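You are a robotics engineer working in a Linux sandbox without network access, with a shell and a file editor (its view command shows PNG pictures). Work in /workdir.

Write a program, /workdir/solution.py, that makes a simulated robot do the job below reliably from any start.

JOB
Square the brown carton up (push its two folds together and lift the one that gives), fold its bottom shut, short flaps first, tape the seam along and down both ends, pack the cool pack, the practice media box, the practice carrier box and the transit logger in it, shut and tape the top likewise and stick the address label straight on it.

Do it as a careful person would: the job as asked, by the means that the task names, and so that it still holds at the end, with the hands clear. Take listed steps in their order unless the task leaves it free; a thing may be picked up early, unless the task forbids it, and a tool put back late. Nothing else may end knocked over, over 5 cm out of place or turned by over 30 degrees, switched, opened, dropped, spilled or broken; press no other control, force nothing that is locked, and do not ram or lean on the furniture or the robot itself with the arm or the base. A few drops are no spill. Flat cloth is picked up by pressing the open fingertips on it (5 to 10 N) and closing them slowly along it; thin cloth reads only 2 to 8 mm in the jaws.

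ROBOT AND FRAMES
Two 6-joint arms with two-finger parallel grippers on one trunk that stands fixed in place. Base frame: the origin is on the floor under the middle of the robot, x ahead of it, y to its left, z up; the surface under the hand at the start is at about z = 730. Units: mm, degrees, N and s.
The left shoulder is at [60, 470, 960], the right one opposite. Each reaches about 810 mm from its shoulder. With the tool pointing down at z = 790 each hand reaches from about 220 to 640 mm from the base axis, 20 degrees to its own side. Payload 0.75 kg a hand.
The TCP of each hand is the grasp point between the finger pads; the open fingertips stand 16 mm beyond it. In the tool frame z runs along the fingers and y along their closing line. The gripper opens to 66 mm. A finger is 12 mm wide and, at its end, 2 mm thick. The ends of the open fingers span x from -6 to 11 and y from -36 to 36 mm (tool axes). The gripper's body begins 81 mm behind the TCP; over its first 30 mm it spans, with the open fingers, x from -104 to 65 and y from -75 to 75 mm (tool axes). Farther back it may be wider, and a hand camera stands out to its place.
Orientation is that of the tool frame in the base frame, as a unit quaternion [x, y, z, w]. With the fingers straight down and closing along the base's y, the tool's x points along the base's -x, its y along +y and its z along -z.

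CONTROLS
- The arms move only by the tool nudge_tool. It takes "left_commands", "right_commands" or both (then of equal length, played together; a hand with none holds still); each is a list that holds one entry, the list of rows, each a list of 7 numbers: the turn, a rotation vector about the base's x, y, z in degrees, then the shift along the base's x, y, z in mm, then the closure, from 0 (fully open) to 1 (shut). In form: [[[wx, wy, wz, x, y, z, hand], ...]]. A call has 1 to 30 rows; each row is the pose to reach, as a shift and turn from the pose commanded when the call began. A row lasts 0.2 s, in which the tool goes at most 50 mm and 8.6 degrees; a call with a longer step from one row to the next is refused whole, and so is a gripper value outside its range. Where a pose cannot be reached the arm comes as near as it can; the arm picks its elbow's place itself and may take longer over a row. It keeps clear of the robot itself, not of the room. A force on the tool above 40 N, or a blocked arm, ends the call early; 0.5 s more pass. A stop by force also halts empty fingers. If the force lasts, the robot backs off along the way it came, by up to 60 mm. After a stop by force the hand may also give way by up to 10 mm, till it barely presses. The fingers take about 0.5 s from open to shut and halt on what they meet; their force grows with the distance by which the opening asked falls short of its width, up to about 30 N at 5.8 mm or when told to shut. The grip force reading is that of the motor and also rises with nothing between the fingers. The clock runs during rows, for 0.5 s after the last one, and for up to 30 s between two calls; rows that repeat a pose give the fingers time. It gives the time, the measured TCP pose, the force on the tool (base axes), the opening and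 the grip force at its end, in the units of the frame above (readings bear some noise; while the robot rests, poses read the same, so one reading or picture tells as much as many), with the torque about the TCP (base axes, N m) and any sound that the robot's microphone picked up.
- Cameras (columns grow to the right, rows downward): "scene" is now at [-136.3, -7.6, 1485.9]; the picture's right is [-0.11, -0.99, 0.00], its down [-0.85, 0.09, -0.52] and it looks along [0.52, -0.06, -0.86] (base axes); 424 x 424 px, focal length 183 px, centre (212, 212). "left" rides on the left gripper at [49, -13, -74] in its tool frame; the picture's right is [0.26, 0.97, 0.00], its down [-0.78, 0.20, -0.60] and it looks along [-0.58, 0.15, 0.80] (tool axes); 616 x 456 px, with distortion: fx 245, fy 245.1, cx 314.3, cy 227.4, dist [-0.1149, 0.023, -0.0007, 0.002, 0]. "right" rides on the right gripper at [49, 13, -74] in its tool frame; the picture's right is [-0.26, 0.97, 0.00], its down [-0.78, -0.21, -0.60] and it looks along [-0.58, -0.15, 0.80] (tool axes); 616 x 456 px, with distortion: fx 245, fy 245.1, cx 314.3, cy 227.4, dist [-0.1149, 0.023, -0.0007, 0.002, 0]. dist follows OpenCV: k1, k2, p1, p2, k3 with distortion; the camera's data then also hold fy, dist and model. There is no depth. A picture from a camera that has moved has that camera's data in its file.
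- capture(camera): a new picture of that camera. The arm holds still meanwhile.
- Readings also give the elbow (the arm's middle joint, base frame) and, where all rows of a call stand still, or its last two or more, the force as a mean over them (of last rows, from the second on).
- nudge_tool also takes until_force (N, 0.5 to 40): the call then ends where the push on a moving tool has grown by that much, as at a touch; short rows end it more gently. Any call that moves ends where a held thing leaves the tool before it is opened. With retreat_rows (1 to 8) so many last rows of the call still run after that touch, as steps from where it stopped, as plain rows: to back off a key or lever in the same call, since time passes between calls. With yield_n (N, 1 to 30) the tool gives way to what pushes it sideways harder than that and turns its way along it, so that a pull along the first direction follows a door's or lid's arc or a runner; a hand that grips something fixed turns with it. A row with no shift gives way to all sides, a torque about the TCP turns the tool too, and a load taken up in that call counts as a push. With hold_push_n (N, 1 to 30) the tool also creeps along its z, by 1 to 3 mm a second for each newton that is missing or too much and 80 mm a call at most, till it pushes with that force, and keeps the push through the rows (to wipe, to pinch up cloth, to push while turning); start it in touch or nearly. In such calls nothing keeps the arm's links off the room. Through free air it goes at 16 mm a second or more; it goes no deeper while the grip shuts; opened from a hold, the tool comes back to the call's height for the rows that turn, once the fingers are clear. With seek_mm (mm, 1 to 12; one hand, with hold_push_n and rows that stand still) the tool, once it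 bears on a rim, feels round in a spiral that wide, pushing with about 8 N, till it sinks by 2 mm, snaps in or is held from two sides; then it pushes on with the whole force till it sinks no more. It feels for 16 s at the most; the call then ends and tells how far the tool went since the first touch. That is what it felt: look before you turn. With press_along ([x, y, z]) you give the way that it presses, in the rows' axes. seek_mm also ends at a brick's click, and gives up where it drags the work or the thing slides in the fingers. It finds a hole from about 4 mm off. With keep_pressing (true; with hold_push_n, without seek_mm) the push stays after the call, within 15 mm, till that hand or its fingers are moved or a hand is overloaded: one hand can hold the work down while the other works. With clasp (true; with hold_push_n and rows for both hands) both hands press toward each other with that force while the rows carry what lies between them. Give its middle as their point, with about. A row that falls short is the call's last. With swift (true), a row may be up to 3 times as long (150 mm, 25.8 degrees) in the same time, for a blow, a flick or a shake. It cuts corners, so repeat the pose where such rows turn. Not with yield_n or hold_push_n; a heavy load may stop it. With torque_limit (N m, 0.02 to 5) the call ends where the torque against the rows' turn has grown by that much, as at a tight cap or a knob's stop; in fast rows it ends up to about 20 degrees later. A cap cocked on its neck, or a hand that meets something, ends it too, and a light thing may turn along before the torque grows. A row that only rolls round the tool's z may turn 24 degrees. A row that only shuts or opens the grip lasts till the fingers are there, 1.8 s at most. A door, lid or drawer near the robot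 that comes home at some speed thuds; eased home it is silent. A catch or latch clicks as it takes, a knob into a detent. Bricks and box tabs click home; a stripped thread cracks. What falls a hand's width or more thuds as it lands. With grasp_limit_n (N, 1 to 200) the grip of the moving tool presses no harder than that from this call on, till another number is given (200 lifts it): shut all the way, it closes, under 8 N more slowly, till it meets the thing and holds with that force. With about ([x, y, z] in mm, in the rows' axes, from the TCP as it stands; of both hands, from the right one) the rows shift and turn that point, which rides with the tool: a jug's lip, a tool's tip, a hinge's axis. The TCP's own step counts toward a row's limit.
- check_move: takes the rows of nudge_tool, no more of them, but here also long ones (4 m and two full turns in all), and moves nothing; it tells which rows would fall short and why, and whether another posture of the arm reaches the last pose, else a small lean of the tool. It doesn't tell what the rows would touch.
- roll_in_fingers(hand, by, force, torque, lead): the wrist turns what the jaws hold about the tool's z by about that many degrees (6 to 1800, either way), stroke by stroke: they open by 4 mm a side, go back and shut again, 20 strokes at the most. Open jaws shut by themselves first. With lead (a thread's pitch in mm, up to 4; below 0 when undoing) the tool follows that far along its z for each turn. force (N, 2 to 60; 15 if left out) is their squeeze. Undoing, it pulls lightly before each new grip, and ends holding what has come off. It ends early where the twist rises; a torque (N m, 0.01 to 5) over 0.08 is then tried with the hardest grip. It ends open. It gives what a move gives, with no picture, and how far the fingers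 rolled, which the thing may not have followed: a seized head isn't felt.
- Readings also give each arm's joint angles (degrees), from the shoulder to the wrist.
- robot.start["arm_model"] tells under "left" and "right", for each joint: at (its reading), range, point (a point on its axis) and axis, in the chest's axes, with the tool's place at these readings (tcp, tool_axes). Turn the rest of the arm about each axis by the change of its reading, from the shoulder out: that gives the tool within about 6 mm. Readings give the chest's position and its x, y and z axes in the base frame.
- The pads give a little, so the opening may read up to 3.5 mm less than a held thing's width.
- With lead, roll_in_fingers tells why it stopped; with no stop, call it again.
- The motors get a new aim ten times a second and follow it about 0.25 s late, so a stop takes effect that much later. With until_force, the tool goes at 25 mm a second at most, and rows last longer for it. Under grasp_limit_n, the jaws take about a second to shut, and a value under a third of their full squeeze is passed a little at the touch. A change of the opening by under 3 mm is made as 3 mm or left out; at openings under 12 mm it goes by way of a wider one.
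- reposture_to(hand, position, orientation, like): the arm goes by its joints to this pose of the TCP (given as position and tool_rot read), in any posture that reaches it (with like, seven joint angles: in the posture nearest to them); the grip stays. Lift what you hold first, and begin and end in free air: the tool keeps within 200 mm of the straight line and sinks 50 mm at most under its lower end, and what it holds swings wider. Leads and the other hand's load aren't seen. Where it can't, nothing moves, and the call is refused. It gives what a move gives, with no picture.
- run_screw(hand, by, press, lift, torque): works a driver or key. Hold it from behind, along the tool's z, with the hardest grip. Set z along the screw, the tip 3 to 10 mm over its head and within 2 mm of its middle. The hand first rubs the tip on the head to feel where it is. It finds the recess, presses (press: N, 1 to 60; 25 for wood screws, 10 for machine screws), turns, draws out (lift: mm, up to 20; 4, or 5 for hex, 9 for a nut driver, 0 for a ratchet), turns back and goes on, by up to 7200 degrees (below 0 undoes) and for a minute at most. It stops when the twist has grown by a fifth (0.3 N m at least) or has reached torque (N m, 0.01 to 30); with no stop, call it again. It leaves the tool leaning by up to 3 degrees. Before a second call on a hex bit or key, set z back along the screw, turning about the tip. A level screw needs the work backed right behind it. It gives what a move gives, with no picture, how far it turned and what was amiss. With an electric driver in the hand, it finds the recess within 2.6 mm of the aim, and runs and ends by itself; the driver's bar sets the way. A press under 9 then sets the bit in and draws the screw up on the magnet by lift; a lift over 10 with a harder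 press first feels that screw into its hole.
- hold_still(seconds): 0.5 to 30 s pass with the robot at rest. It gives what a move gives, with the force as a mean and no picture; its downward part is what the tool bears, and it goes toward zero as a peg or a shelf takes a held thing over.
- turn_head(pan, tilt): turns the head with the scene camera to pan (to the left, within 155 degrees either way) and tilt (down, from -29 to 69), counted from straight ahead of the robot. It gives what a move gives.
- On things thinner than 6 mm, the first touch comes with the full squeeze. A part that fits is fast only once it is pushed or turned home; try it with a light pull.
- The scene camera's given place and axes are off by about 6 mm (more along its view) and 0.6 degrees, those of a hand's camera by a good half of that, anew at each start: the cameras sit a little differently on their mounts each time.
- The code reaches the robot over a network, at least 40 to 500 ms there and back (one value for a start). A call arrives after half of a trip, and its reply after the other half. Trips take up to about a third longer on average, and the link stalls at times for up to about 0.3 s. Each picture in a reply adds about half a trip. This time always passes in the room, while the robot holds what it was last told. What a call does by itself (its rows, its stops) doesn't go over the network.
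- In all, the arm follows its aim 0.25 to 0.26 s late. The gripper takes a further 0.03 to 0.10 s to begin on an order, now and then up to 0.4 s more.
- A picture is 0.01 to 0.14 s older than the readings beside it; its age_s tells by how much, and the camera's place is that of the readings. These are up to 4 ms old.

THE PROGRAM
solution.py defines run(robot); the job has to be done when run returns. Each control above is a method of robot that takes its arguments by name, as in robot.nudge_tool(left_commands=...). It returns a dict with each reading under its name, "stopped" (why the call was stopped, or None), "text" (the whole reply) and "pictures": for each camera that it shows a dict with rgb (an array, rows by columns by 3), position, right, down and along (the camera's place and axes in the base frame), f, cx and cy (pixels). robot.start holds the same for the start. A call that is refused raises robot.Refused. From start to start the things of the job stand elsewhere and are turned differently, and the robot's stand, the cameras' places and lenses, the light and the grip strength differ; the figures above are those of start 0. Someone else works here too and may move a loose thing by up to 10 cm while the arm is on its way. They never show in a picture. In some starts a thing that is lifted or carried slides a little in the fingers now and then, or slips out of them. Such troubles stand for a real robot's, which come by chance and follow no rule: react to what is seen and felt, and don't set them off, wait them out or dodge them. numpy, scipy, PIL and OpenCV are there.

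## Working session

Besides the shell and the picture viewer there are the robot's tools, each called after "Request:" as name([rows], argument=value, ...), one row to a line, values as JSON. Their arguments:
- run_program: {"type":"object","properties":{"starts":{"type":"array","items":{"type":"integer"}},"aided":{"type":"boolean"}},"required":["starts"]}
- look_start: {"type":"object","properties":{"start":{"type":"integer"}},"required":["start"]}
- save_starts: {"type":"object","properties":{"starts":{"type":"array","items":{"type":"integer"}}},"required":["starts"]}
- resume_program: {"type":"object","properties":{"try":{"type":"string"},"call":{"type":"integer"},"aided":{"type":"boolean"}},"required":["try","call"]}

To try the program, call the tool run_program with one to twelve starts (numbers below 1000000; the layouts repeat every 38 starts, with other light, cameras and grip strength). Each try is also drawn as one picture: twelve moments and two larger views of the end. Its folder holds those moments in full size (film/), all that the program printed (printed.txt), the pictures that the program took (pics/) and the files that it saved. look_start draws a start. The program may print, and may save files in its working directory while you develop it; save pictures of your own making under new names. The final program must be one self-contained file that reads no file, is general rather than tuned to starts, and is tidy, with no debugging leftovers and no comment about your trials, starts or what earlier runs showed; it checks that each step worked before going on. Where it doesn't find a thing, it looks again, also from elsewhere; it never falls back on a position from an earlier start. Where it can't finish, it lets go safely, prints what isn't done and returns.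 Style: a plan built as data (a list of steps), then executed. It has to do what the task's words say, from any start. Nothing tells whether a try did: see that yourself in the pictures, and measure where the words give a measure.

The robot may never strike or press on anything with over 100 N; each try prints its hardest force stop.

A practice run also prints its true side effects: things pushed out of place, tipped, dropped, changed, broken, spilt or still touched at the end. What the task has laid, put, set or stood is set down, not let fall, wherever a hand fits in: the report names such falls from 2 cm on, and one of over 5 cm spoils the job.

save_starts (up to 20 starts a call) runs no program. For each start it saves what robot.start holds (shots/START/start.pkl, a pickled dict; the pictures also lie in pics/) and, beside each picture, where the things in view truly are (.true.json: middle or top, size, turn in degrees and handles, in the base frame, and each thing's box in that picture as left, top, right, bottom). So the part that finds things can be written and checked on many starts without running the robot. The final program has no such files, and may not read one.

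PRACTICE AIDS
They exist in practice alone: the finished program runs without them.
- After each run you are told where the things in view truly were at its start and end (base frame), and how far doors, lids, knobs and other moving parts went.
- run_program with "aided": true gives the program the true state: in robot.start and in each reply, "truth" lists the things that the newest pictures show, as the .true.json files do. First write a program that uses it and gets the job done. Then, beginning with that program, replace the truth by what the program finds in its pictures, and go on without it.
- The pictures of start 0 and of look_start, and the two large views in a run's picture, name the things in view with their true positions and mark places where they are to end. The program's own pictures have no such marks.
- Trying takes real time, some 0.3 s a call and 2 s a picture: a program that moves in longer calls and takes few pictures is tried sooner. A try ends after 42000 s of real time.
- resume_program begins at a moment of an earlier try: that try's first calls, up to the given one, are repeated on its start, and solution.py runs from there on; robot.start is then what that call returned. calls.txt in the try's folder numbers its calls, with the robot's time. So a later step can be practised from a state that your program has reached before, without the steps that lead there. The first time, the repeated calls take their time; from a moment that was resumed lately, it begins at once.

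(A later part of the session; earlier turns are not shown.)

View /workdir/runs/126_start37/film.png

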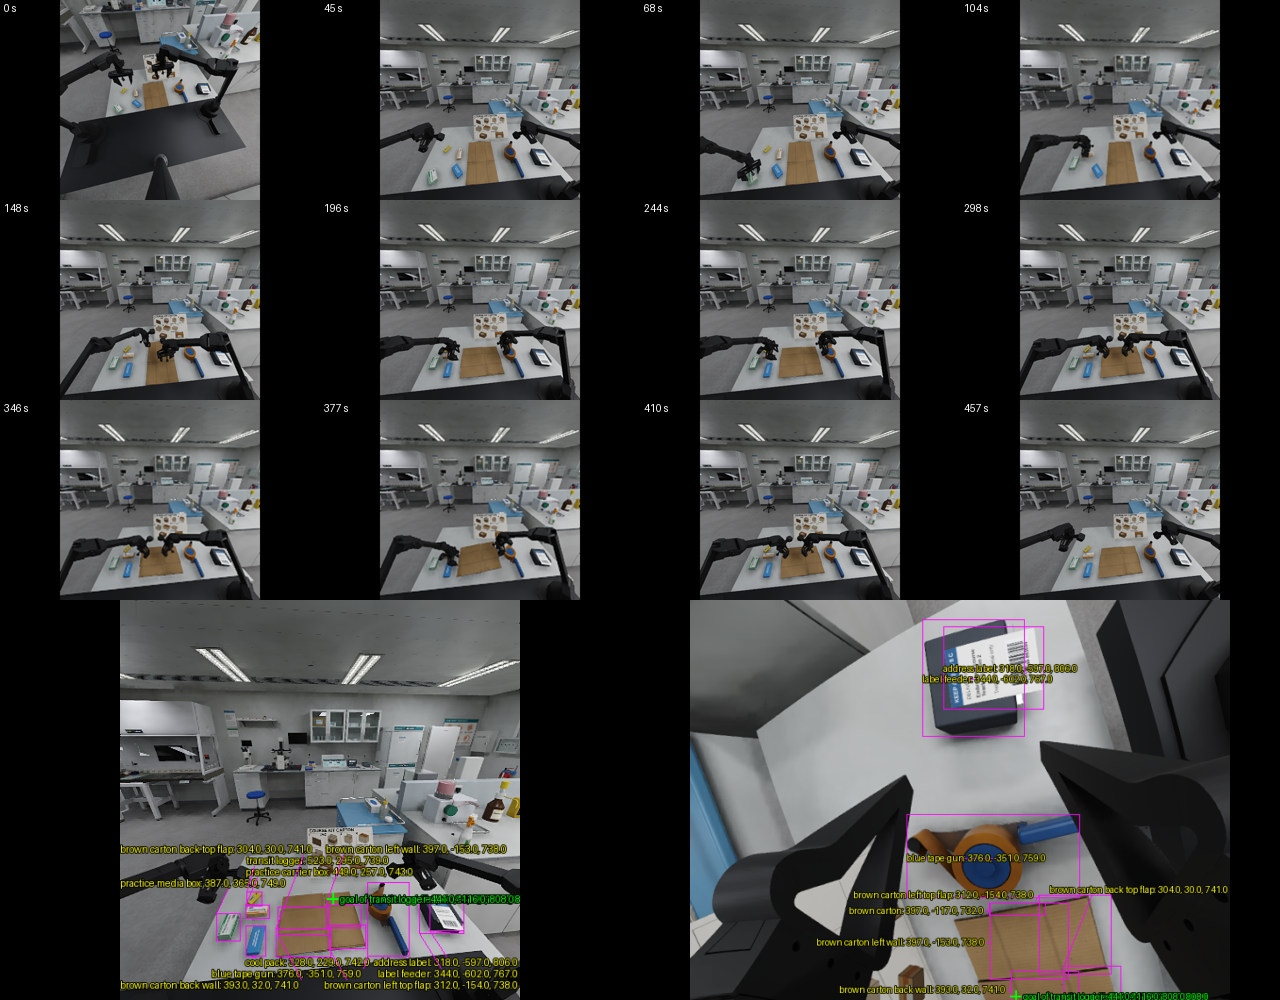

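View /workdir/runs/126_start33/film.png

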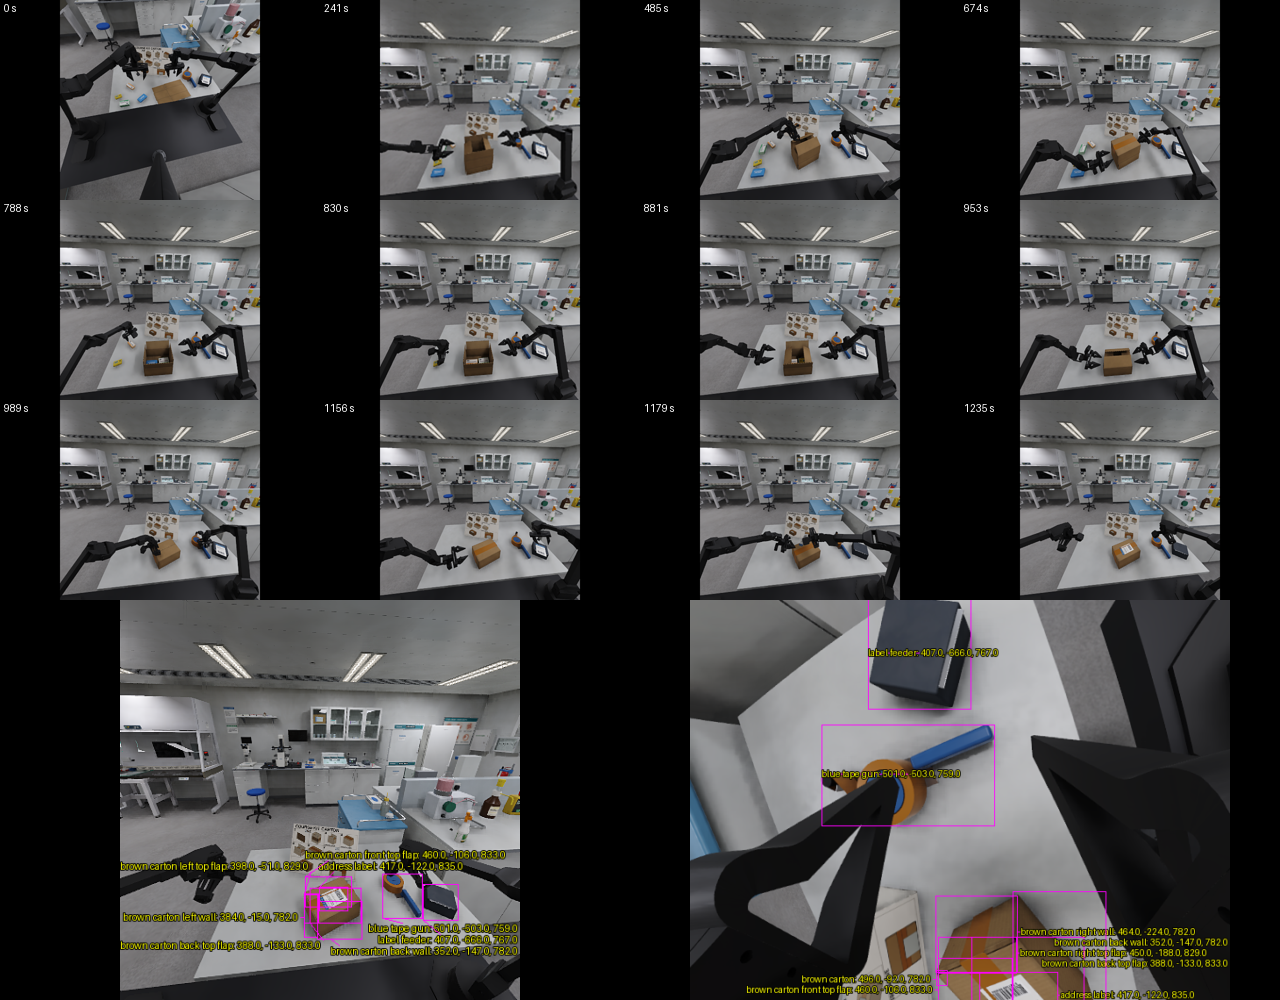

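```bash
cd /workdir && cat src/g_carton.py
```

```text
# ---------------------------------------------------------------- opening the flat carton

def sliding_way(job):
    """Places through which the flat carton gets to its spot without brushing the tape gun."""
    start = job.places[FLAT]
    gun = job.places[GUN].world(np.vstack([disc(124, 27, 5, 53)[0], skin((-62, 0, 5), (70, 11, 5))]))
    way = [start]
    for share in np.linspace(0, 1, 7)[1:]:
        place = start.toward(job.flat_spot, share)
        while FLAT.blocks(place)[0].gap(gun) < 8:
            place = place._replace(y=place.y + 3)
        way.append(place)
    return way


def slide_flat(job):
    rig = job.rig

    def hands(place, start, z, press=0.0, drag=0.0):
        station = {}
        for arm, along in zip(rig.arms, (78, -130)):
            spot = (np.clip(0.5 * (390 - start.world((0, along, 0))[0]), -35, 50), along, z)
            x, y, _ = max((end.world(spot) - arm.shoulder for end in (start, job.flat_spot)), key=norm)
            R = rot_z(bearing(y, x) - start.yaw / 2) @ rot_y(-np.clip((np.hypot(x, y) - 535) / 3.5, 6, 28)) @ DOWN
            onward = unit(job.flat_spot.world(spot) - start.world(spot)) @ place.R
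            station[arm] = place.tip(spot, R, onward * drag - Z * press)
        return station

    for _ in range(4):
        clear_room(job)
        start = job.approach(FLAT, lambda place: hands(place, place, 85))
        if start.distance(job.flat_spot) < 16:
            return
        way = sliding_way(job)
        rig.move(hands(start, start, 28), speed=20)
        rig.move(hands(start, start, 10, 4), speed=6)
        rig.move(*(hands(place, start, 10, 4, 3) for place in way), speed=9, turn=2.5)
        rig.move(hands(way[-1], start, 85), speed=15)
        job.places[FLAT] = way[-1]
        job.find(FLAT, *rig.arms)
    raise Trouble("the flat carton does not follow the fingers")


def buckle(job):
    """Push the folds together and lift the right one. Gives the carton's place and where the folds' fingers stood."""
    rig, (left, right) = job.rig, job.rig.arms

    def hands(flat, left_tip, right_tip, left_force=ZERO, right_force=ZERO):
        return {left: flat.tip(left_tip, sideways(left, 22), left_force), right: flat.tip(right_tip, sideways(right, 0), right_force)}

    def tips():
        return [flat.local(arm.now.tip) * (0, 1, 1) for arm in rig.arms]

    flat = job.approach(FLAT, *(lambda flat, z=z: hands(flat, (0, 126, z), (0, -280, z)) for z in (85, 22)))
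    if flat.distance(job.flat_spot) > 25:
        raise Trouble("the flat carton is off its spot")
    rig.move(hands(flat, (0, 126, 0), (0, -280, -3), (0, 0, -5)), speed=5)
    pin, heel = tips()
    if max(pin[2], heel[2]) > 7:
        raise Trouble("a finger came down on the carton")
    rig.move(hands(flat, pin, heel + Z * 4, (0, 0, -8)))
    heel[1] = pin[1] - 388

    def squeeze(push, lift=0, press=0):
        return hands(flat, pin, heel + (0, lift ** 2 / 500, lift), (0, -0.7 * push, -10), (0, push, -press))

    rig.move(squeeze(3, 4), squeeze(4, press=5), squeeze(8, press=4), speed=3.5)
    heel = tips()[1]
    push = min(16 + 1.5 * job.attempt, 21)
    rig.move(squeeze(8, 18), speed=3)
    span = np.subtract(*tips())[1]
    rig.move(squeeze(push, 18), speed=4, hold=3)
    rig.move(squeeze(push, 45), squeeze(14, 68), speed=3.5)
    if span - np.subtract(*tips())[1] < 12.5:
        rig.move(squeeze(3, 4), hands(flat, pin + (0, 5, 15), heel + (0, -12, 15)), speed=8)
        raise Trouble("neither fold gave")
    return flat, pin, heel


def open_up(job):
    """Raise the fold that has given till the carton stays open."""
    rig, (left, right) = job.rig, job.rig.arms

    def fold(angle, push=0.0, off=ZERO):
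        c, s = cos_sin(angle)
        return {right: flat.tip(heel + (0, 150 * (1 - c), 150 * s - angle / 10) + off, sideways(right, 0), Y * push)}

    if not job.box:
        slide_flat(job)
        flat, pin, heel = buckle(job)
        del job.places[FLAT]
        job.box = Box(*flat.world((0, pin[1] - 195, 0))[:2], flat.yaw, 0, -90, -64, 0, 0, 0, 0, ON_FLAPS).resting()
        rig.move({left: flat.tip(pin, sideways(left, 28), (0, -1, -5)), **fold(38, 2)}, speed=8)
        rig.move(*(fold(angle, 1) for angle in (45, 56, 67, 80, 67, 56, 45)), speed=12)
        rig.move({left: flat.tip(pin + (0, 15, 40), sideways(left, 28)), **fold(45, off=(0, -45, 15))}, speed=12)
    job.box, agreement = job.box.fitted(rig.look("scene", *rig.arms), shear=8)
    if job.box.shear < -74 or agreement < 0.85:
        job.box, job.places[FLAT] = None, job.flat_spot
        raise Trouble("the carton has stayed flat")


def square_up(job):
    """Bend the lying carton as far past square as it goes, for it springs back.

    The right hand pushes its upper corner against the left hand at its lower one. Before that has to make way,
    the right hand bears down, so that the table holds the carton.
    """
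    rig, (left, right) = job.rig, job.rig.arms

    def base(box):
        return Place(*box.middle.world(-Y * HALF_WIDTH * cos_sin(box.shear)[1])[:2], box.yaw)

    def pin(box, off=ZERO, press=0.0):
        return {left: base(box).tip(vec(0, 127, 4) + off, sideways(left, 37), -press * vec(0, 0.2, 1))}

    def corner(box, angle, off=ZERO, force=ZERO):
        c, s = cos_sin(angle)
        return {right: base(box).tip(vec(0, -105 - 146 * c, 150 * s - 12) + off, rot_x(21) @ DOWN, force, finger=-1)}

    def leaning(box, y, shear):
        return box._replace(**Place(*base(box).world(Y * y)[:2], box.yaw)._asdict(), shear=shear).resting()

    def squat(box):
        return max(box.shear + 82, job.slant)

    def hands(out, up):
        return lambda box: {**pin(box, (0, out / 3, up + 20)), **corner(box, squat(box), (0, -out, up))}

    if job.attempt and abs(job.see_box(shear=8).shear) < 20:
        return
    if abs(base(job.box).y - job.flat_spot.y) > 110:
        raise Trouble("the carton has slid too near the other things")
    box = job.approach(None, hands(40, 50), hands(21, 0), shear=8)
    rig.move(pin(box, press=3.5), speed=5)
    rig.move(*(corner(box, angle, force=Y) for angle in np.linspace(squat(box), 89, 6)), speed=9)
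    off = ZERO
    for _ in range(6):
        span = base(box).local(left.now.tip)[1] - base(box).local(right.now.tip)[1]
        lack = vec(0, span - 196, 26 - (right.now.p[2] - right.goal.p[2]))
        if lack.max() < 4:
            break
        off = off + np.clip(lack, 0, 10) * (0, 0.8, -1)
        rig.move(corner(box, 89, off, Y), speed=4)
    height = right.now.p[2]
    rig.move(*(pin(box, way) for way in ((0, 12, 8), (0, 70, 80), (0, 180, 200))), speed=20)
    missed = lack[2] > 12
    if missed or right.now.p[2] < height - 8:
        rig.move(corner(box, 75, (0, -10, 20)), corner(box, 90, (0, -80, 60)), speed=12)
        job.slant += -5 if missed else 4
        job.box = box if missed else leaning(box, 30, -55)
        raise Trouble("the carton's corner is not under the finger")
    rig.move(*(corner(box, angle, off + Z * max(0.7 * (angle - 115), 0), Y) for angle in np.linspace(96, 137, 7)), speed=8)
    rig.move(corner(box, 125, Z * 26), corner(box, 95, (0, -15, 44)), corner(box, 90, (0, -80, 60)), speed=12)
    job.box = leaning(box, -15, -12)
    if abs(job.see_box(shear=6).shear) > 25:
        raise Trouble("the carton sprang back out of square")


# ---------------------------------------------------------------- carrying the carton between the hands

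def clasp(arm, middle, turn, tilt, gap=0.0, force=0.0, spot=ZERO, roll=0.0, spin=0.0, grip=OPEN):
    """Fingertips against an end wall of the carton, which is turned by turn about its middle."""
    R = turn @ rot_y(roll) @ sideways(arm, 90 - tilt) @ rot_z(spin)
    inward = -arm.side * turn[:, 1]
    edge = np.clip(29 * R[:, 0] @ inward, -5, 5)
    return middle.pose(turn @ spot - inward * (HALF_LENGTH + gap), R, vec(edge, 0, FINGER), inward * force, grip)


def raised(place, by):
    return place._replace(z=place.z + by)


def stand_up(job):
    """Turn the lying carton so that its bottom flaps point up."""
    rig, (left, right) = job.rig, job.rig.arms

    def hands(middle, angle, gap=0.0, force=7.0):
        shared = dict(middle=middle, turn=rot_y(angle), gap=gap, force=0 if gap else force, spot=Z * 26)
        return {left: clasp(left, tilt=16, roll=-45, **shared),
                right: clasp(right, tilt=16 * (1 - angle / 45), roll=45, spin=180, **shared)}

    start = job.approach(None, lambda box: hands(raised(box.middle, 80), 0, 60), lambda box: hands(box.middle, 0, 25), shear=4).middle
    end = job.folding_spot._replace(z=ON_FLAPS)
    rig.move(hands(start, 0), speed=6)
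    rig.move(hands(raised(start, 30), 0), speed=10)
    rig.move(*(hands(raised(end, 50), angle) for angle in range(0, 91, 15)), hands(raised(end, 12), 90), speed=14, turn=5)
    rig.move(hands(raised(end, -3), 90), speed=4)
    rig.move(hands(end, 90, 25), hands(raised(end, 120), 90, 90), speed=15)
    job.box = job.box._replace(**end._asdict(), pitch=0)
    job.see_box(shear=4)


def slide_box(job, spot, within):
    """Slide the standing carton to a spot."""
    rig = job.rig

    def hands(middle, gap=0.0):
        relief = np.clip(3 * (max(job.box.yaw, spot.yaw) - 18), 0, 45)  # keeps the left wrist off its stops
        stretch = 0.7 * max(relief - 12, 0)  # and the right one within its reach
        return {arm: clasp(arm, middle, rot_z(job.box.shear), tilt, gap, 0 if gap else 6, Z * (33 - abs(roll) / 2), roll, 180)
                for arm, tilt, roll in zip(rig.arms, (16, 26 + stretch), (relief, -stretch))}

    for _ in range(3):
        if job.box.middle.distance(spot) < within:
            return
        start = job.approach(None, lambda box: hands(raised(box.middle, 70), 55), lambda box: hands(box.middle, 22)).middle
        end = spot._replace(z=start.z)
        rig.move(hands(start), speed=6)
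        rig.move(hands(raised(start, 3)), hands(raised(end, 3)), speed=8, turn=2)
        rig.move(hands(end), speed=5)
        rig.move(hands(end, 25), hands(raised(end, 70), 55), speed=15)
        job.box = job.box._replace(**end._asdict())
        job.see_box()
    if job.box.middle.distance(spot) > 2 * within:
        raise Trouble("the carton does not slide to its spot")


def turn_over(job):
    """Set the carton on its taped bottom: the left hand turns it, the shut right one is the pivot."""
    rig, (left, right) = job.rig, job.rig.arms

    def hands(middle, angle, gap=0.0):
        force, turn = 0 if gap else 7, rot_y(-angle) @ rot_z(job.box.shear)
        pivot = turn @ (0, -HALF_LENGTH, -19) + Y * HALF_LENGTH
        return {left: clasp(left, middle, turn, 14 * cos_sin(angle)[0], gap, force, Z * -19),
                right: clasp(right, middle, np.eye(3), 14, gap, force, pivot, spin=180, grip=SHUT)}

    start = job.approach(None, lambda box: hands(raised(box.middle, 100), 0, 70), lambda box: hands(box.middle, 0, 25)).middle
    end = job.folding_spot._replace(z=ON_BOTTOM)
    high = end._replace(z=180)
    rig.move(hands(start, 0), speed=6)
    rig.move(hands(raised(start, 40), 0), hands(high, 0), speed=10, turn=2)
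    rig.move(*(hands(high, angle) for angle in range(15, 181, 15)), turn=5)
    rig.move(hands(raised(end, 15), 180), speed=10)
    rig.move(hands(raised(end, -2), 180), speed=4)
    rig.move(hands(raised(end, 4), 180, 25), hands(raised(end, 160), 180, 70), speed=15)
    job.box, job.taped = Box(*end, 0, -job.box.shear, 0, 0, 0, 0, ON_BOTTOM), False
    job.see_box()


# ---------------------------------------------------------------- the flaps

LOCKING = 19  # from this fold on, a long flap keeps the short ones down


def inspect(job):
    """Look at the carton from both ends, to see how far its flaps are folded."""
    relief = rot_z(min(24 - job.box.yaw, 0))  # the wrists follow the carton's turn only so far
    job.travel({arm: job.box.lid.tip((0, 185 * arm.side, 55), relief @ sideways(arm, 80)) for arm in job.rig.arms})
    views, free = job.rig.look("scene", *job.rig.arms), dict.fromkeys(FLAPS, 24)
    box, agreement = job.box.fitted(views, **free)
    if agreement < 0.9:
        raise Trouble("the carton does not stand as it should")
    if not job.taped:
        upright = box._replace(near=min(box.near, 0), far=min(box.far, 0))
        box = box.or_else(upright.fitted(views, x=0, y=0, yaw=0, near=16, far=16)[0], views)
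    job.box = box._replace(**{flap: min(getattr(box, flap), 90) for flap in FLAPS})
    return views


def spread_flaps(job):
    """Bend the long flaps outward, to let the hand in."""
    rig = job.rig

    def hands(box, angle, back=0.0, up=0.0):
        c, s = cos_sin(angle)
        station = {}
        for arm in rig.arms:
            mirror = vec(-arm.side, 1, 1)
            outward = vec(c, 0, -s) * mirror
            point = vec(75 + 55 * s, 0, 55 * c + up) * mirror - outward * (back + 4)
            R = rot_y(arm.side * (12 - angle / 10)) @ sideways(arm, 40)
            station[arm] = box.rim.tip(point, R, ZERO if back else outward * 4.5, SHUT)
        return station

    box = job.approach(None, lambda box: hands(box, 0, 16, 70))
    rig.move(hands(box, 0, 16), speed=25)
    rig.settle(*rig.arms)
    rig.move(*(hands(box, angle) for angle in (0, 15, 30, 45)), speed=8)
    rig.move(hands(box, 5, 10), hands(box, 0, 12, 70), speed=15)
    job.box = box._replace(near=-14, far=-14)
    inspect(job)
    if max(job.box.near, job.box.far) > -6:
        raise Trouble("the long flaps do not stay apart")


def fold_short_flaps(job):
    rig = job.rig

    def hands(box, angle, out=0.0, up=0.0):
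        radius = np.interp(angle, (30, 60, 90, 120), (55, 52, 42, 36)) + up
        lean = np.interp(angle, (0, 30, 60, 90, 120), (78, 55, 30, 22, 18))
        c, s = cos_sin(angle)
        off = out + 3 + 5 * abs(cos_sin(angle + lean)[0])
        push = 0 if out else (40 + 1.5 * angle) / radius
        return {arm: box.rim.tip((0, arm.side * (110 - radius * s + off * c), radius * c + off * s - 3.75), sideways(arm, lean),
                                 -push * vec(0, arm.side * c, s)) for arm in rig.arms}

    slide_box(job, job.folding_spot, 30)
    box = job.approach(None, lambda box: hands(box, 0, 60, 20), lambda box: hands(box, 0, 22), shear=3, near=8, far=8)
    rig.move(*(hands(box, angle) for angle in range(0, 91, 10)), speed=8, turn=4)
    rig.move(hands(box, 108), speed=4)
    rig.move(hands(box, 90), hands(box, 60), hands(box, 45, 20), hands(box, 40, 50, 80), speed=15)
    job.box = box._replace(left=50, right=50, shear=np.clip(box.shear, -2.4, 2.4))
    inspect(job)
    if min(job.box.left, job.box.right) < 33:
        raise Trouble("the short flaps do not stay folded")


def on_long_flap(box, side, angle, y, R, radius=56.0, off=0.0, press=0.0, finger=0):
    """Fingertips on the outside of the near (-1) or far (1) long flap, bending it to the angle, or off it."""
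    c, s = cos_sin(angle)
    outward = vec(side * c, 0, s)
    point = vec(side * (77 - radius * s), y, radius * c) + outward * (3 + off)
    force = ZERO if off else -outward * min(45 + 2.9 * angle, 226) / radius - Z * press
    return box.rim.tip(point, R, force, OPEN if finger else SHUT, finger)


def fold_far_flap(job):
    """Both hands hold the short flaps down while the right one rolls the far flap over them; the left one creases it."""
    rig, (left, right) = job.rig, job.rig.arms

    def near_hand(box, point, lean=55, force=ZERO):
        return {left: box.rim.tip(point, rot_z(-14) @ sideways(left, lean), force)}

    def far_hand(box, point, roll=0, force=ZERO):
        return {right: box.rim.tip(point, rot_y(-min(1.1 * roll, 22)) @ sideways(right, 52) @ rot_z(-roll), force, finger=-1)}

    def astride(box, y, z):
        near, far = (55 * cos_sin(min(fold, 0))[1] for fold in (box.near, box.far))
        return {**near_hand(box, (near - 74, y, z + 5)), **far_hand(box, (34 - far, -y, z))}

    def crease(angle, radius=56, **contact):
        return {left: on_long_flap(box, 1, angle, 25, sideways(left, 12), radius, finger=-1, **contact)}

    if job.box.far > LOCKING:
        return
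    slide_box(job, job.folding_spot, 35)
    box = job.approach(None, lambda box: astride(box, 120, 110), near=8, far=8)
    rig.move(astride(box, 84, 50), speed=20)
    rig.move({**near_hand(box, (-74, 84, 26)), **far_hand(box, (25, -86, 22))}, speed=8)
    rig.settle(left, right, tries=2)
    rig.move({**near_hand(box, (-74, 84, -8), force=(0, 0, -10)), **far_hand(box, (25, -86, -8), 0, (0, 0, -11))}, speed=8)
    rig.move(*(far_hand(box, (25, -86, -8), roll, (-roll / 30, 0, -11)) for roll in (20, 40, 57)), turn=4)
    rig.move(near_hand(box, (-70, 84, 90), 40), crease(45, off=35), speed=15)
    rig.move(crease(45, off=12), speed=12)
    rig.settle(left)
    rig.move(crease(45), crease(60, press=1.5), speed=6)
    rig.bear_down(left)
    rig.move(*(far_hand(box, (x, -86, -8), roll, (0, 0, -1)) for x, roll in ((20, 40), (18, 18))), turn=4)
    rig.move(far_hand(box, (14, -90, 8), 18), far_hand(box, (5, -140, 16), 18), speed=6)
    rig.move({**crease(75, 54, press=2), **far_hand(box, (5, -160, 25), 18)}, crease(90, 52, press=5), speed=6)
    rig.move(crease(70, 54), crease(45, off=5), near_hand(box, (5, 45, 90), 25), speed=12)
    job.box = box._replace(far=47, left=88, right=88)
    inspect(job)
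    if job.box.far <= LOCKING:
        raise Trouble("the far flap does not stay over the short ones")


def fold_near_flap(job):
    """The left hand holds the far flap and with it the carton down, the right one folds."""
    rig, (left, right) = job.rig, job.rig.arms

    def hand(arm, box, angle, **contact):
        return {arm: on_long_flap(box, arm.side, angle, 30 * arm.side, sideways(arm, 28), **contact)}

    def hands(box, off):
        return {**hand(left, box, min(box.far, 44), off=off), **hand(right, box, box.near, off=1.6 * off)}

    def sweep(arm, start, press, creased=False):
        return [hand(arm, box, angle, radius=62 - angle / 9, press=press * (angle == 90), off=float(creased and angle < 75))
                for angle in np.linspace(start, 90, 6)]

    slide_box(job, job.folding_spot, 40)
    box = job.approach(None, lambda box: {arm: pose.shifted(Z * 40) for arm, pose in hands(box, 18).items()}, near=6)
    rig.move(hands(box, 12), speed=15)
    rig.settle(left, right, tries=2)
    rig.move(hands(box, 0.5), *sweep(left, 50, 6, creased=True), speed=5)
    rig.move(*sweep(right, box.near, 3), speed=7)
    rig.move(*({**hand(left, box, angle, off=off), **hand(right, box, angle, off=off)} for angle, off in ((70, 0), (45, 8), (30, 50))),
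             speed=12)
    job.box = box._replace(near=47, far=47)
    inspect(job)
    if min(job.box.near, job.box.far) < 38:
        raise Trouble("the long flaps spring back too far")
```

```bash
cd /workdir && cat src/e_see.py
```

```text
# ---------------------------------------------------------------- finding things in pictures

TINTS = {"brown": (4, 0.085), "pale orange": (4, 0.085), "orange": (0, 0.16), "yellow": (27, 0.14), "pale green": (97, 0.035),
         "green": (110, 0.13), "blue": (-179, 0.14), "shiny blue": (-179, 0.08)}  # hue, and the saturation from which it counts
BURNT = 246
# A part's faces show its cue, but for so many last ones, the holes. Print, blur or glare may hide all but the share that is due.
Part = namedtuple("Part", "cue weight faces holes due", defaults=(0, 1.0))


def channels(view):
    """Red, green and blue relative to the table. Where brown or blue is burnt out, its likely colour is restored."""
    rgb = cv2.GaussianBlur(view.rgb.astype(np.float32), (0, 0), 0.6)
    (r, g, b), (burnt_r, burnt_g, burnt_b) = np.moveaxis(rgb / view.camera.white, 2, 0), np.moveaxis(rgb > BURNT, 2, 0)
    brown = burnt_r & (0.4 * g < b) & (b < 0.82 * g)
    g = np.where(brown & burnt_g, np.maximum(g, 1.5 * b), g)
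    r = np.where(brown, np.maximum(r, 1.25 * g), r)
    b = np.where(burnt_b & (r < 0.7 * g), np.maximum(b, 1.45 * g), b)
    return np.float32([r, g, b])


def colours(view):
    """Hue, saturation and relative brightness of each pixel."""
    if "colours" not in view.maps:
        r, g, b = channels(view)
        u, v, level = r - b, (2 * g - r - b) / 3 ** 0.5, np.maximum(np.maximum(r, g), b)
        light = float(np.percentile(level[::4, ::4], 88) * (1 + 0.6 * (view.rgb[::4, ::4] > BURNT).mean()))
        view.maps["colours"] = bearing(v, u), np.hypot(u, v) / (r + g + b + 0.02), level / light
    return view.maps["colours"]


def evidence(view, cue):
    """For each pixel: 1 where it shows the cue, -1 where it doesn't, 0 where it is too dark to tell."""
    if cue not in view.maps:
        hue, saturation, level = colours(view)
        lit, burnt = np.clip((level - 0.38) / 0.15, 0, 1), view.rgb > BURNT
        if cue == "light":
            shown = np.clip((level - 0.65) / 0.25, -1, 1)
        elif cue == "print":
            detail = cv2.morphologyEx(level, cv2.MORPH_BLACKHAT, np.ones((7, 7)))
            shown = np.clip(cv2.blur(detail, (7, 7)) / 0.04 - 1, np.where(burnt[..., 2], -0.1, -0.6), 1) * lit
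        else:
            centre, half = TINTS[cue]
            if "orange" in cue:
                hue = np.where(burnt[..., 0], hue - np.clip(hue, 0, 30), hue)
            if "pale" in cue:
                lit = lit * ~burnt[..., 1]
            kin = np.clip((max(24, 1.1 / half) - abs((hue - centre + 180) % 360 - 180)) / 10, 0, 1)
            shown = np.clip((saturation * kin - half) / min(half, 0.14), -1, 1)
            shown = shown * np.where(shown > 0, np.clip((level - 0.1) / 0.1, 0, 1), lit)
        doubtful = "orange" in cue and view.camera.white.max() > BURNT
        view.maps[cue] = np.float32(shown * (0.3 if doubtful else 1))
    return view.maps[cue]


def sample(values, view, points):
    """A picture's values where the view shows a grid of points."""
    pixels = view.project(points.reshape(-1, 3)).reshape(len(points), -1, 2)
    return cv2.remap(values, pixels.astype(np.float32), None, cv2.INTER_LINEAR)


def table_colour(view):
    """The colour of white: the table's or, if that is burnt out, that of the greys in the picture."""
    pixels = view.project(skin((280, -560, TABLE), (620, 420, TABLE), 10)).round().astype(int)
    pixels = pixels[((pixels >= 0) & (pixels < view.rgb.shape[1::-1])).all(1)]
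    samples = view.rgb[pixels[:, 1], pixels[:, 0]].astype(float)
    white = np.median(samples[samples.min(1) >= np.percentile(samples.min(1), 70)], axis=0)
    if white.max() < BURNT:
        return white
    greys = view.rgb[(view.rgb.max(2) < BURNT) & (view.rgb.min(2) > 30)].astype(float)
    return 300 * np.median(greys / greys.mean(1, keepdims=True), axis=0)


def outline(faces, pieces=4):
    """The faces with more points along their sides, so that they can bend with the lens."""
    shares = np.arange(pieces)[:, None] / pieces
    return (faces[:, :, None] * (1 - shares) + np.roll(faces, -1, 1)[:, :, None] * shares).reshape(len(faces), -1, 3)


class Window:
    """The evidence for a part in the region of one view where it may be."""

    def __init__(self, view, part, slack, size):
        self.view = view
        self.signs = [1] * (len(part.faces) - part.holes) + [-1] * part.holes
        points = part.faces.reshape(-1, 3)
        distance = np.linalg.norm(points - view.p, axis=1).mean()
        pixels = view.project((points[:, None] + corners((-slack, -slack, 0), (slack, slack, slack))).reshape(-1, 3))
        shape = view.rgb.shape[1::-1]
        self.low, high = (np.clip(edge, 0, shape).astype(int) for edge in (pixels.min(0), pixels.max(0) + 1))
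        self.usable = (high - self.low).min() > 6 and (points.mean(0) - view.p) @ view.R[:, 2] > 20
        if self.usable:
            region = evidence(view, part.cue)[self.low[1]:high[1], self.low[0]:high[0]]
            extent = np.maximum((high - self.low) * size // (high - self.low).max(), 2)
            self.evidence, self.zoom = cv2.resize(region, tuple(extent.tolist())), extent / (high - self.low)
            self.weight = part.weight * min(distance / view.K[0, 0], 1.6) ** 2 / self.zoom.prod()

    def cover(self, faces):
        pixels = (self.view.project(faces.reshape(-1, 3)) + 0.5 - self.low) * self.zoom - 0.5
        mask = np.zeros(self.evidence.shape, np.float32)
        for polygon, sign in zip((np.clip(pixels, -3000, 3000) * 16).astype(np.int32).reshape(len(faces), -1, 2), self.signs):
            cv2.fillPoly(mask, [polygon], sign, shift=4)
        return mask

    def score(self, faces):
        return self.weight * cv2.sumElems(self.cover(faces) * self.evidence)[0]


def fit(model, guess, steps, views, pull=0.0, size=260):
    """The parameters with which the model's parts cover their cues best, and the share of the worst one that agrees.

    The search starts with the given steps; pull is what a step away from the guess costs, in square mm.
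    """
    guess, steps = vec(*guess), vec(*steps)
    windows = [[window for window in (Window(view, part, 15 + 3 * steps[0], size) for view in views) if window.usable]
               for part in model(*guess)]

    def score(values):
        outlines = [outline(part.faces) for part in model(*values)]
        return (sum(window.score(faces) for faces, group in zip(outlines, windows) for window in group)
                - pull * abs((values - guess) / np.maximum(steps, 1e-9)).sum())

    best, top = guess, score(guess)
    for scale in (1, 0.5, 0.25, 0.12, 0.06):
        for _ in range(8):
            before = best
            for step in np.diag(steps * scale)[steps > 0]:
                for trial in (best + step, best - step):
                    value = score(trial)
                    if value > top:
                        best, top = trial, value
                        break
            if best is before:
                break
            value = score(2 * best - before)
            if value > top:
                best, top = 2 * best - before, value
    shares = []
    for part, group in zip(model(*best), windows):
        for sign in (1, -1)[:1 + bool(part.holes)]:
            votes = [sign * window.weight * window.evidence[window.cover(outline(part.faces)) == sign] for window in group]
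            shares.append(sum(vote.clip(0).sum() for vote in votes) / (part.due * sum(abs(vote).sum() for vote in votes) + 40))
    return best, min(shares)


def support(windows, faces):
    """By how many square mm the windows speak more for the faces than against them."""
    return sum(window.score(outline(faces)) for window in windows if window.usable)


def blot_out(points, views):
    """Blacken the region that the points span, so that what is there is not taken for something else."""
    for view in views:
        ahead = points[(points - view.p) @ view.R[:, 2] > 30]
        if len(ahead):
            view.rgb = cv2.fillConvexPoly(view.rgb.copy(), cv2.convexHull(view.project(ahead).astype(np.int32)), (0, 0, 0))


def in_reach(x, y):
    return (210 < x) & (x < np.where(y > 340, 750, 675))


def search(thing, views):
    """The few places on the table where a thing's outline, seen from above, matches the views best."""
    cell = 4.0
    xs, ys = np.arange(140, 720, cell), np.arange(*thing.y_range, cell)
    grid = np.stack(np.meshgrid(xs, ys), -1).reshape(-1, 2)
    scores = np.ones((len(thing.yaws), 1)) * in_reach(*grid.T)
    for part in thing.parts:
        points = np.column_stack([grid, np.full(len(grid), TABLE + part.faces[..., 2].max())])
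        plan = sum(sample(evidence(view, part.cue), view, points.reshape(len(ys), -1, 3)).clip(0) for view in views)
        half = int(np.linalg.norm(part.faces[..., :2], axis=2).max() / cell) + 1.5
        for score, yaw in zip(scores, thing.yaws):
            stamp = np.zeros((int(8 * half),) * 2, np.float32)
            for left, face in zip(range(len(part.faces), 0, -1), part.faces @ rot_z(yaw).T):
                cv2.fillPoly(stamp, [((face[:, :2] / cell + half) * 4).astype(np.int32)], 1 if left > part.holes else -1)
            stamp = cv2.resize(stamp, None, fx=0.25, fy=0.25, interpolation=cv2.INTER_AREA)
            match = cv2.filter2D(plan, -1, stamp / stamp.clip(0).sum(), borderType=cv2.BORDER_CONSTANT).ravel()
            score *= (0.1 + match.clip(0)) ** (1 / len(thing.parts))
    enough = 0.6 * scores.max()
    for _ in range(5):
        turn, spot = np.unravel_index(scores.argmax(), scores.shape)
        if scores[turn, spot] >= enough:
            yield (*grid[spot], thing.yaws[turn])
        alike = cos_sin(np.subtract(thing.yaws, thing.yaws[turn]))[0] > 0
        scores[np.ix_(alike, np.linalg.norm(grid - grid[spot], axis=1) < 60)] = -np.inf


def locate(thing, views, last=None):
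    """The place of a thing that lies on the table, or None. Where it was last seen has the benefit of the doubt."""
    def rated(guess, pull=0.0, credit=1.0):
        (x, y, yaw), agreement = fit(thing.model, guess, (5, 5, 5), views, pull, size=170)
        if last and np.hypot(x - last.x, y - last.y) > 150:
            credit = 0.8
        return credit * agreement * in_reach(x, y) * (isinstance(thing, Item) or abs(yaw) < 75), Place(x, y, yaw)

    fits = [rated(guess) for guess in search(thing, views)] + ([rated(last[:3], 12, 1.15)] if last else [])
    if isinstance(thing, Item):
        lookalikes = (90, 0), (180, 0), (180, 0.75 * thing.width)  # across, the other way round, and that about its stripe
        fits += [rated((*place.world(Y * aside)[:2], place.yaw + turn))
                 for place in filter(None, (max(fits)[1], last)) for turn, aside in lookalikes]
    agreement, place = max(fits)
    stayed = last and place.distance(last) < 10
    return place if agreement > thing.likeness * (0.7 if stayed else 1) else None


# ---------------------------------------------------------------- what the things look like

def rectangle(x0, x1, y0, y1, z):
    return np.array([[(x0, y0, z), (x1, y0, z), (x1, y1, z), (x0, y1, z)]], float)


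def cuboid(x0, x1, y0, y1, z0, z1):
    low, high = rectangle(x0, x1, y0, y1, z0)[0], rectangle(x0, x1, y0, y1, z1)[0]
    return np.array([high, *([low[k - 1], low[k], high[k], high[k - 1]] for k in range(4))])


def disc(x, y, z, radius):
    c, s = cos_sin(np.arange(0, 360, 22.5))
    return np.column_stack([x + radius * c, y + radius * s, np.full(len(c), z)])[None]


class Thing:
    """A rigid thing on the table: its looks, its bulk (pairs of corners), and where and how turned to seek it."""

    likeness = 0.62

    def __init__(self, name, parts, bulk, y_range, yaws):
        self.name, self.parts, self.bulk, self.y_range, self.yaws = name, parts, bulk, y_range, yaws

    def model(self, *place):
        return [part._replace(faces=Place(*place).world(part.faces)) for part in self.parts]

    def likelihood(self, place, views):
        return sum(support([Window(view, part, 30, 260) for view in views], part.faces) for part in self.model(*place[:3]))

    def blocks(self, place):
        return [Block(place, low, high) for low, high in self.bulk]


class Item(Thing):
    """A thing to pack: a block of one tint, or with a printed white top that has a stripe along one side."""

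    likeness = 0.36

    def __init__(self, name, length, width, height, tint, stripe=None):
        self.length, self.width, self.height, self.tint = length, width, height, tint
        x, y = length / 2, width / 2
        parts = [Part(tint, 1, cuboid(1 - x, x - 1, 1 - y, y - 1, 0, height - 1))]
        if stripe:
            parts = [Part(stripe, 0.7, rectangle(2 - x, x - 2, 0.54 * y, y - 2, height), due=0.45),
                     Part(tint, 0.5, np.vstack([parts[0].faces[::2], rectangle(2 - x, x - 2, 2 - y, 0.54 * y, height)]), 1),
                     Part("print", 0.3, rectangle(-0.7 * x, 0.7 * x, -0.6 * y, 0.3 * y, height))]
        super().__init__(name, parts, [((-x, -y, 0), (x, y, height))], (-60, 680), range(0, 360 if stripe else 180, 12))

    def tumbled(self):
        """What it looks like upside down, and on its side."""
        return [Item(self.name, self.length, *section, self.tint) for section in itertools.permutations((self.width, self.height))]


COOL_PACK = Item("cool pack", 100, 54, 24, "blue")
MEDIA_BOX = Item("practice media box", 90, 54, 38, "pale green", "green")
CARRIER_BOX = Item("practice carrier box", 100, 40, 26, "pale orange", "orange")
LOGGER = Item("transit logger", 68, 40, 18, "yellow")
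ITEMS = {item.name: item for item in (COOL_PACK, MEDIA_BOX, CARRIER_BOX, LOGGER)}
GUN_HUB = 126, 26.5, 55
GUN = Thing("tape gun", [Part("shiny blue", 1, disc(*GUN_HUB, 36), due=0.3), Part("blue", 1, cuboid(-59, 64, -9, 9, 16, 43))],
            [((-62, -11, 0), (70, 11, 45)), ((70, -28, 0), (178, 80, 58)), ((178, -56, 0), (244, 25, 56))],
            (-720, -100), range(-56, 57, 8))
LABEL = Thing("address label",
              [Part("blue", 2, rectangle(41, 57, -38, 38, 76), due=0.7), Part("print", 0.5, rectangle(-48, -30, -24, 24, 76), due=0.7),
               Part("light", 0.5, np.vstack([rectangle(-25, 41, -38, 38, 76), rectangle(-25, 82, 38, 58, 76),
                                             rectangle(-25, 82, -58, -38, 76), rectangle(60, 82, -38, 38, 76)]), 3)],
              [((-34, -60, 0), (85, 60, 75))], (-860, -300), range(-60, 61, 10))
FLAT = Thing("flat carton", [Part("brown", 1, np.vstack([cuboid(-124, 124, -257, -38, 3, 11), cuboid(-122, 122, -38, 108, 2, 7)]))],
             [((-125, -258, 0), (125, 110, 13))], (-520, 420), range(-60, 61, 6))

HALF_WIDTH, HALF_LENGTH, HALF_HEIGHT, FLAP = 78.5, 113.5, 50.75, 74.0
FLAPS = "near", "far", "left", "right"
ON_FLAPS, ON_BOTTOM = 126.0, 52.5  # height of the carton's middle


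class Box(namedtuple("Box", "x y yaw z pitch shear near far left right skirt brown", defaults=(1.0,))):
    """The opened carton: its middle, its turn about its own y, its upper flaps' folds, its lower half's length, its share of brown."""

    @property
    def middle(self):
        return Place(*self[:4])

    @property
    def rim(self):
        return Place(self.x, self.y, self.yaw, self.z + HALF_HEIGHT)

    @property
    def lid(self):
        return Place(self.x, self.y, self.yaw, self.z + ON_BOTTOM)

    def resting(self):
        """No flap stays bent far outward. Lying on its side, the carton is the lower the more it is out of square."""
        box = self._replace(**{flap: max(getattr(self, flap), -30) for flap in FLAPS})
        return box._replace(z=HALF_WIDTH * cos_sin(self.shear)[0]) if self.pitch else box

    def faces(self):
        across, along = rot_z(self.shear) @ X * HALF_WIDTH, Y * HALF_LENGTH
        faces = []
        for middle, half, fold, top in ((-across, along, self.near, 51), (across, -along, self.far, 51),
                                        (along, across, self.left, 47), (-along, -across, self.right, 47)):
            c, s = cos_sin(fold)
            edge = np.array([middle - half, middle + half]) + Z * top
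            faces.append([*edge, *(edge[::-1] - Z * (top + self.skirt))])
            faces.append([*edge, *(edge[::-1] + FLAP * (c * Z + s * unit(np.cross(half, Z))))])
        return np.array(faces) @ rot_y(self.pitch).T

    def block(self):
        points = self.faces().reshape(-1, 3)
        return Block(self.middle, points.min(0), points.max(0))

    def holds(self, place, margin=0.0):
        x, y, _ = abs(self.middle.local(place.world(ZERO)))
        return x < HALF_WIDTH - margin and y < HALF_LENGTH - margin

    def or_else(self, other, views):
        """Whichever of two guesses the views bear out better."""
        windows = [Window(view, Part("brown", 1, self.middle.world(self.faces())), 80, 260) for view in views]
        return max(self, other, key=lambda box: support(windows, box.middle.world(box.faces())))

    def fitted(self, views, **steps):
        """The carton as the views show it, with its place and the named figures free, and how well it agrees."""
        def model(*values):
            trial = Box(*values).resting()
            return [Part("brown", 1, trial.middle.world(trial.faces()), due=self.brown)]

        box, steps = self, [{"x": 8, "y": 8, "yaw": 4, **steps}.get(field, 0) for field in self._fields]
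        for _ in range(5):
            values, agreement = fit(model, box, steps, views, pull=6)
            box, before = Box(*values).resting(), box
            if box.middle.distance(before.middle) < 15:
                break
        return box, agreement
```

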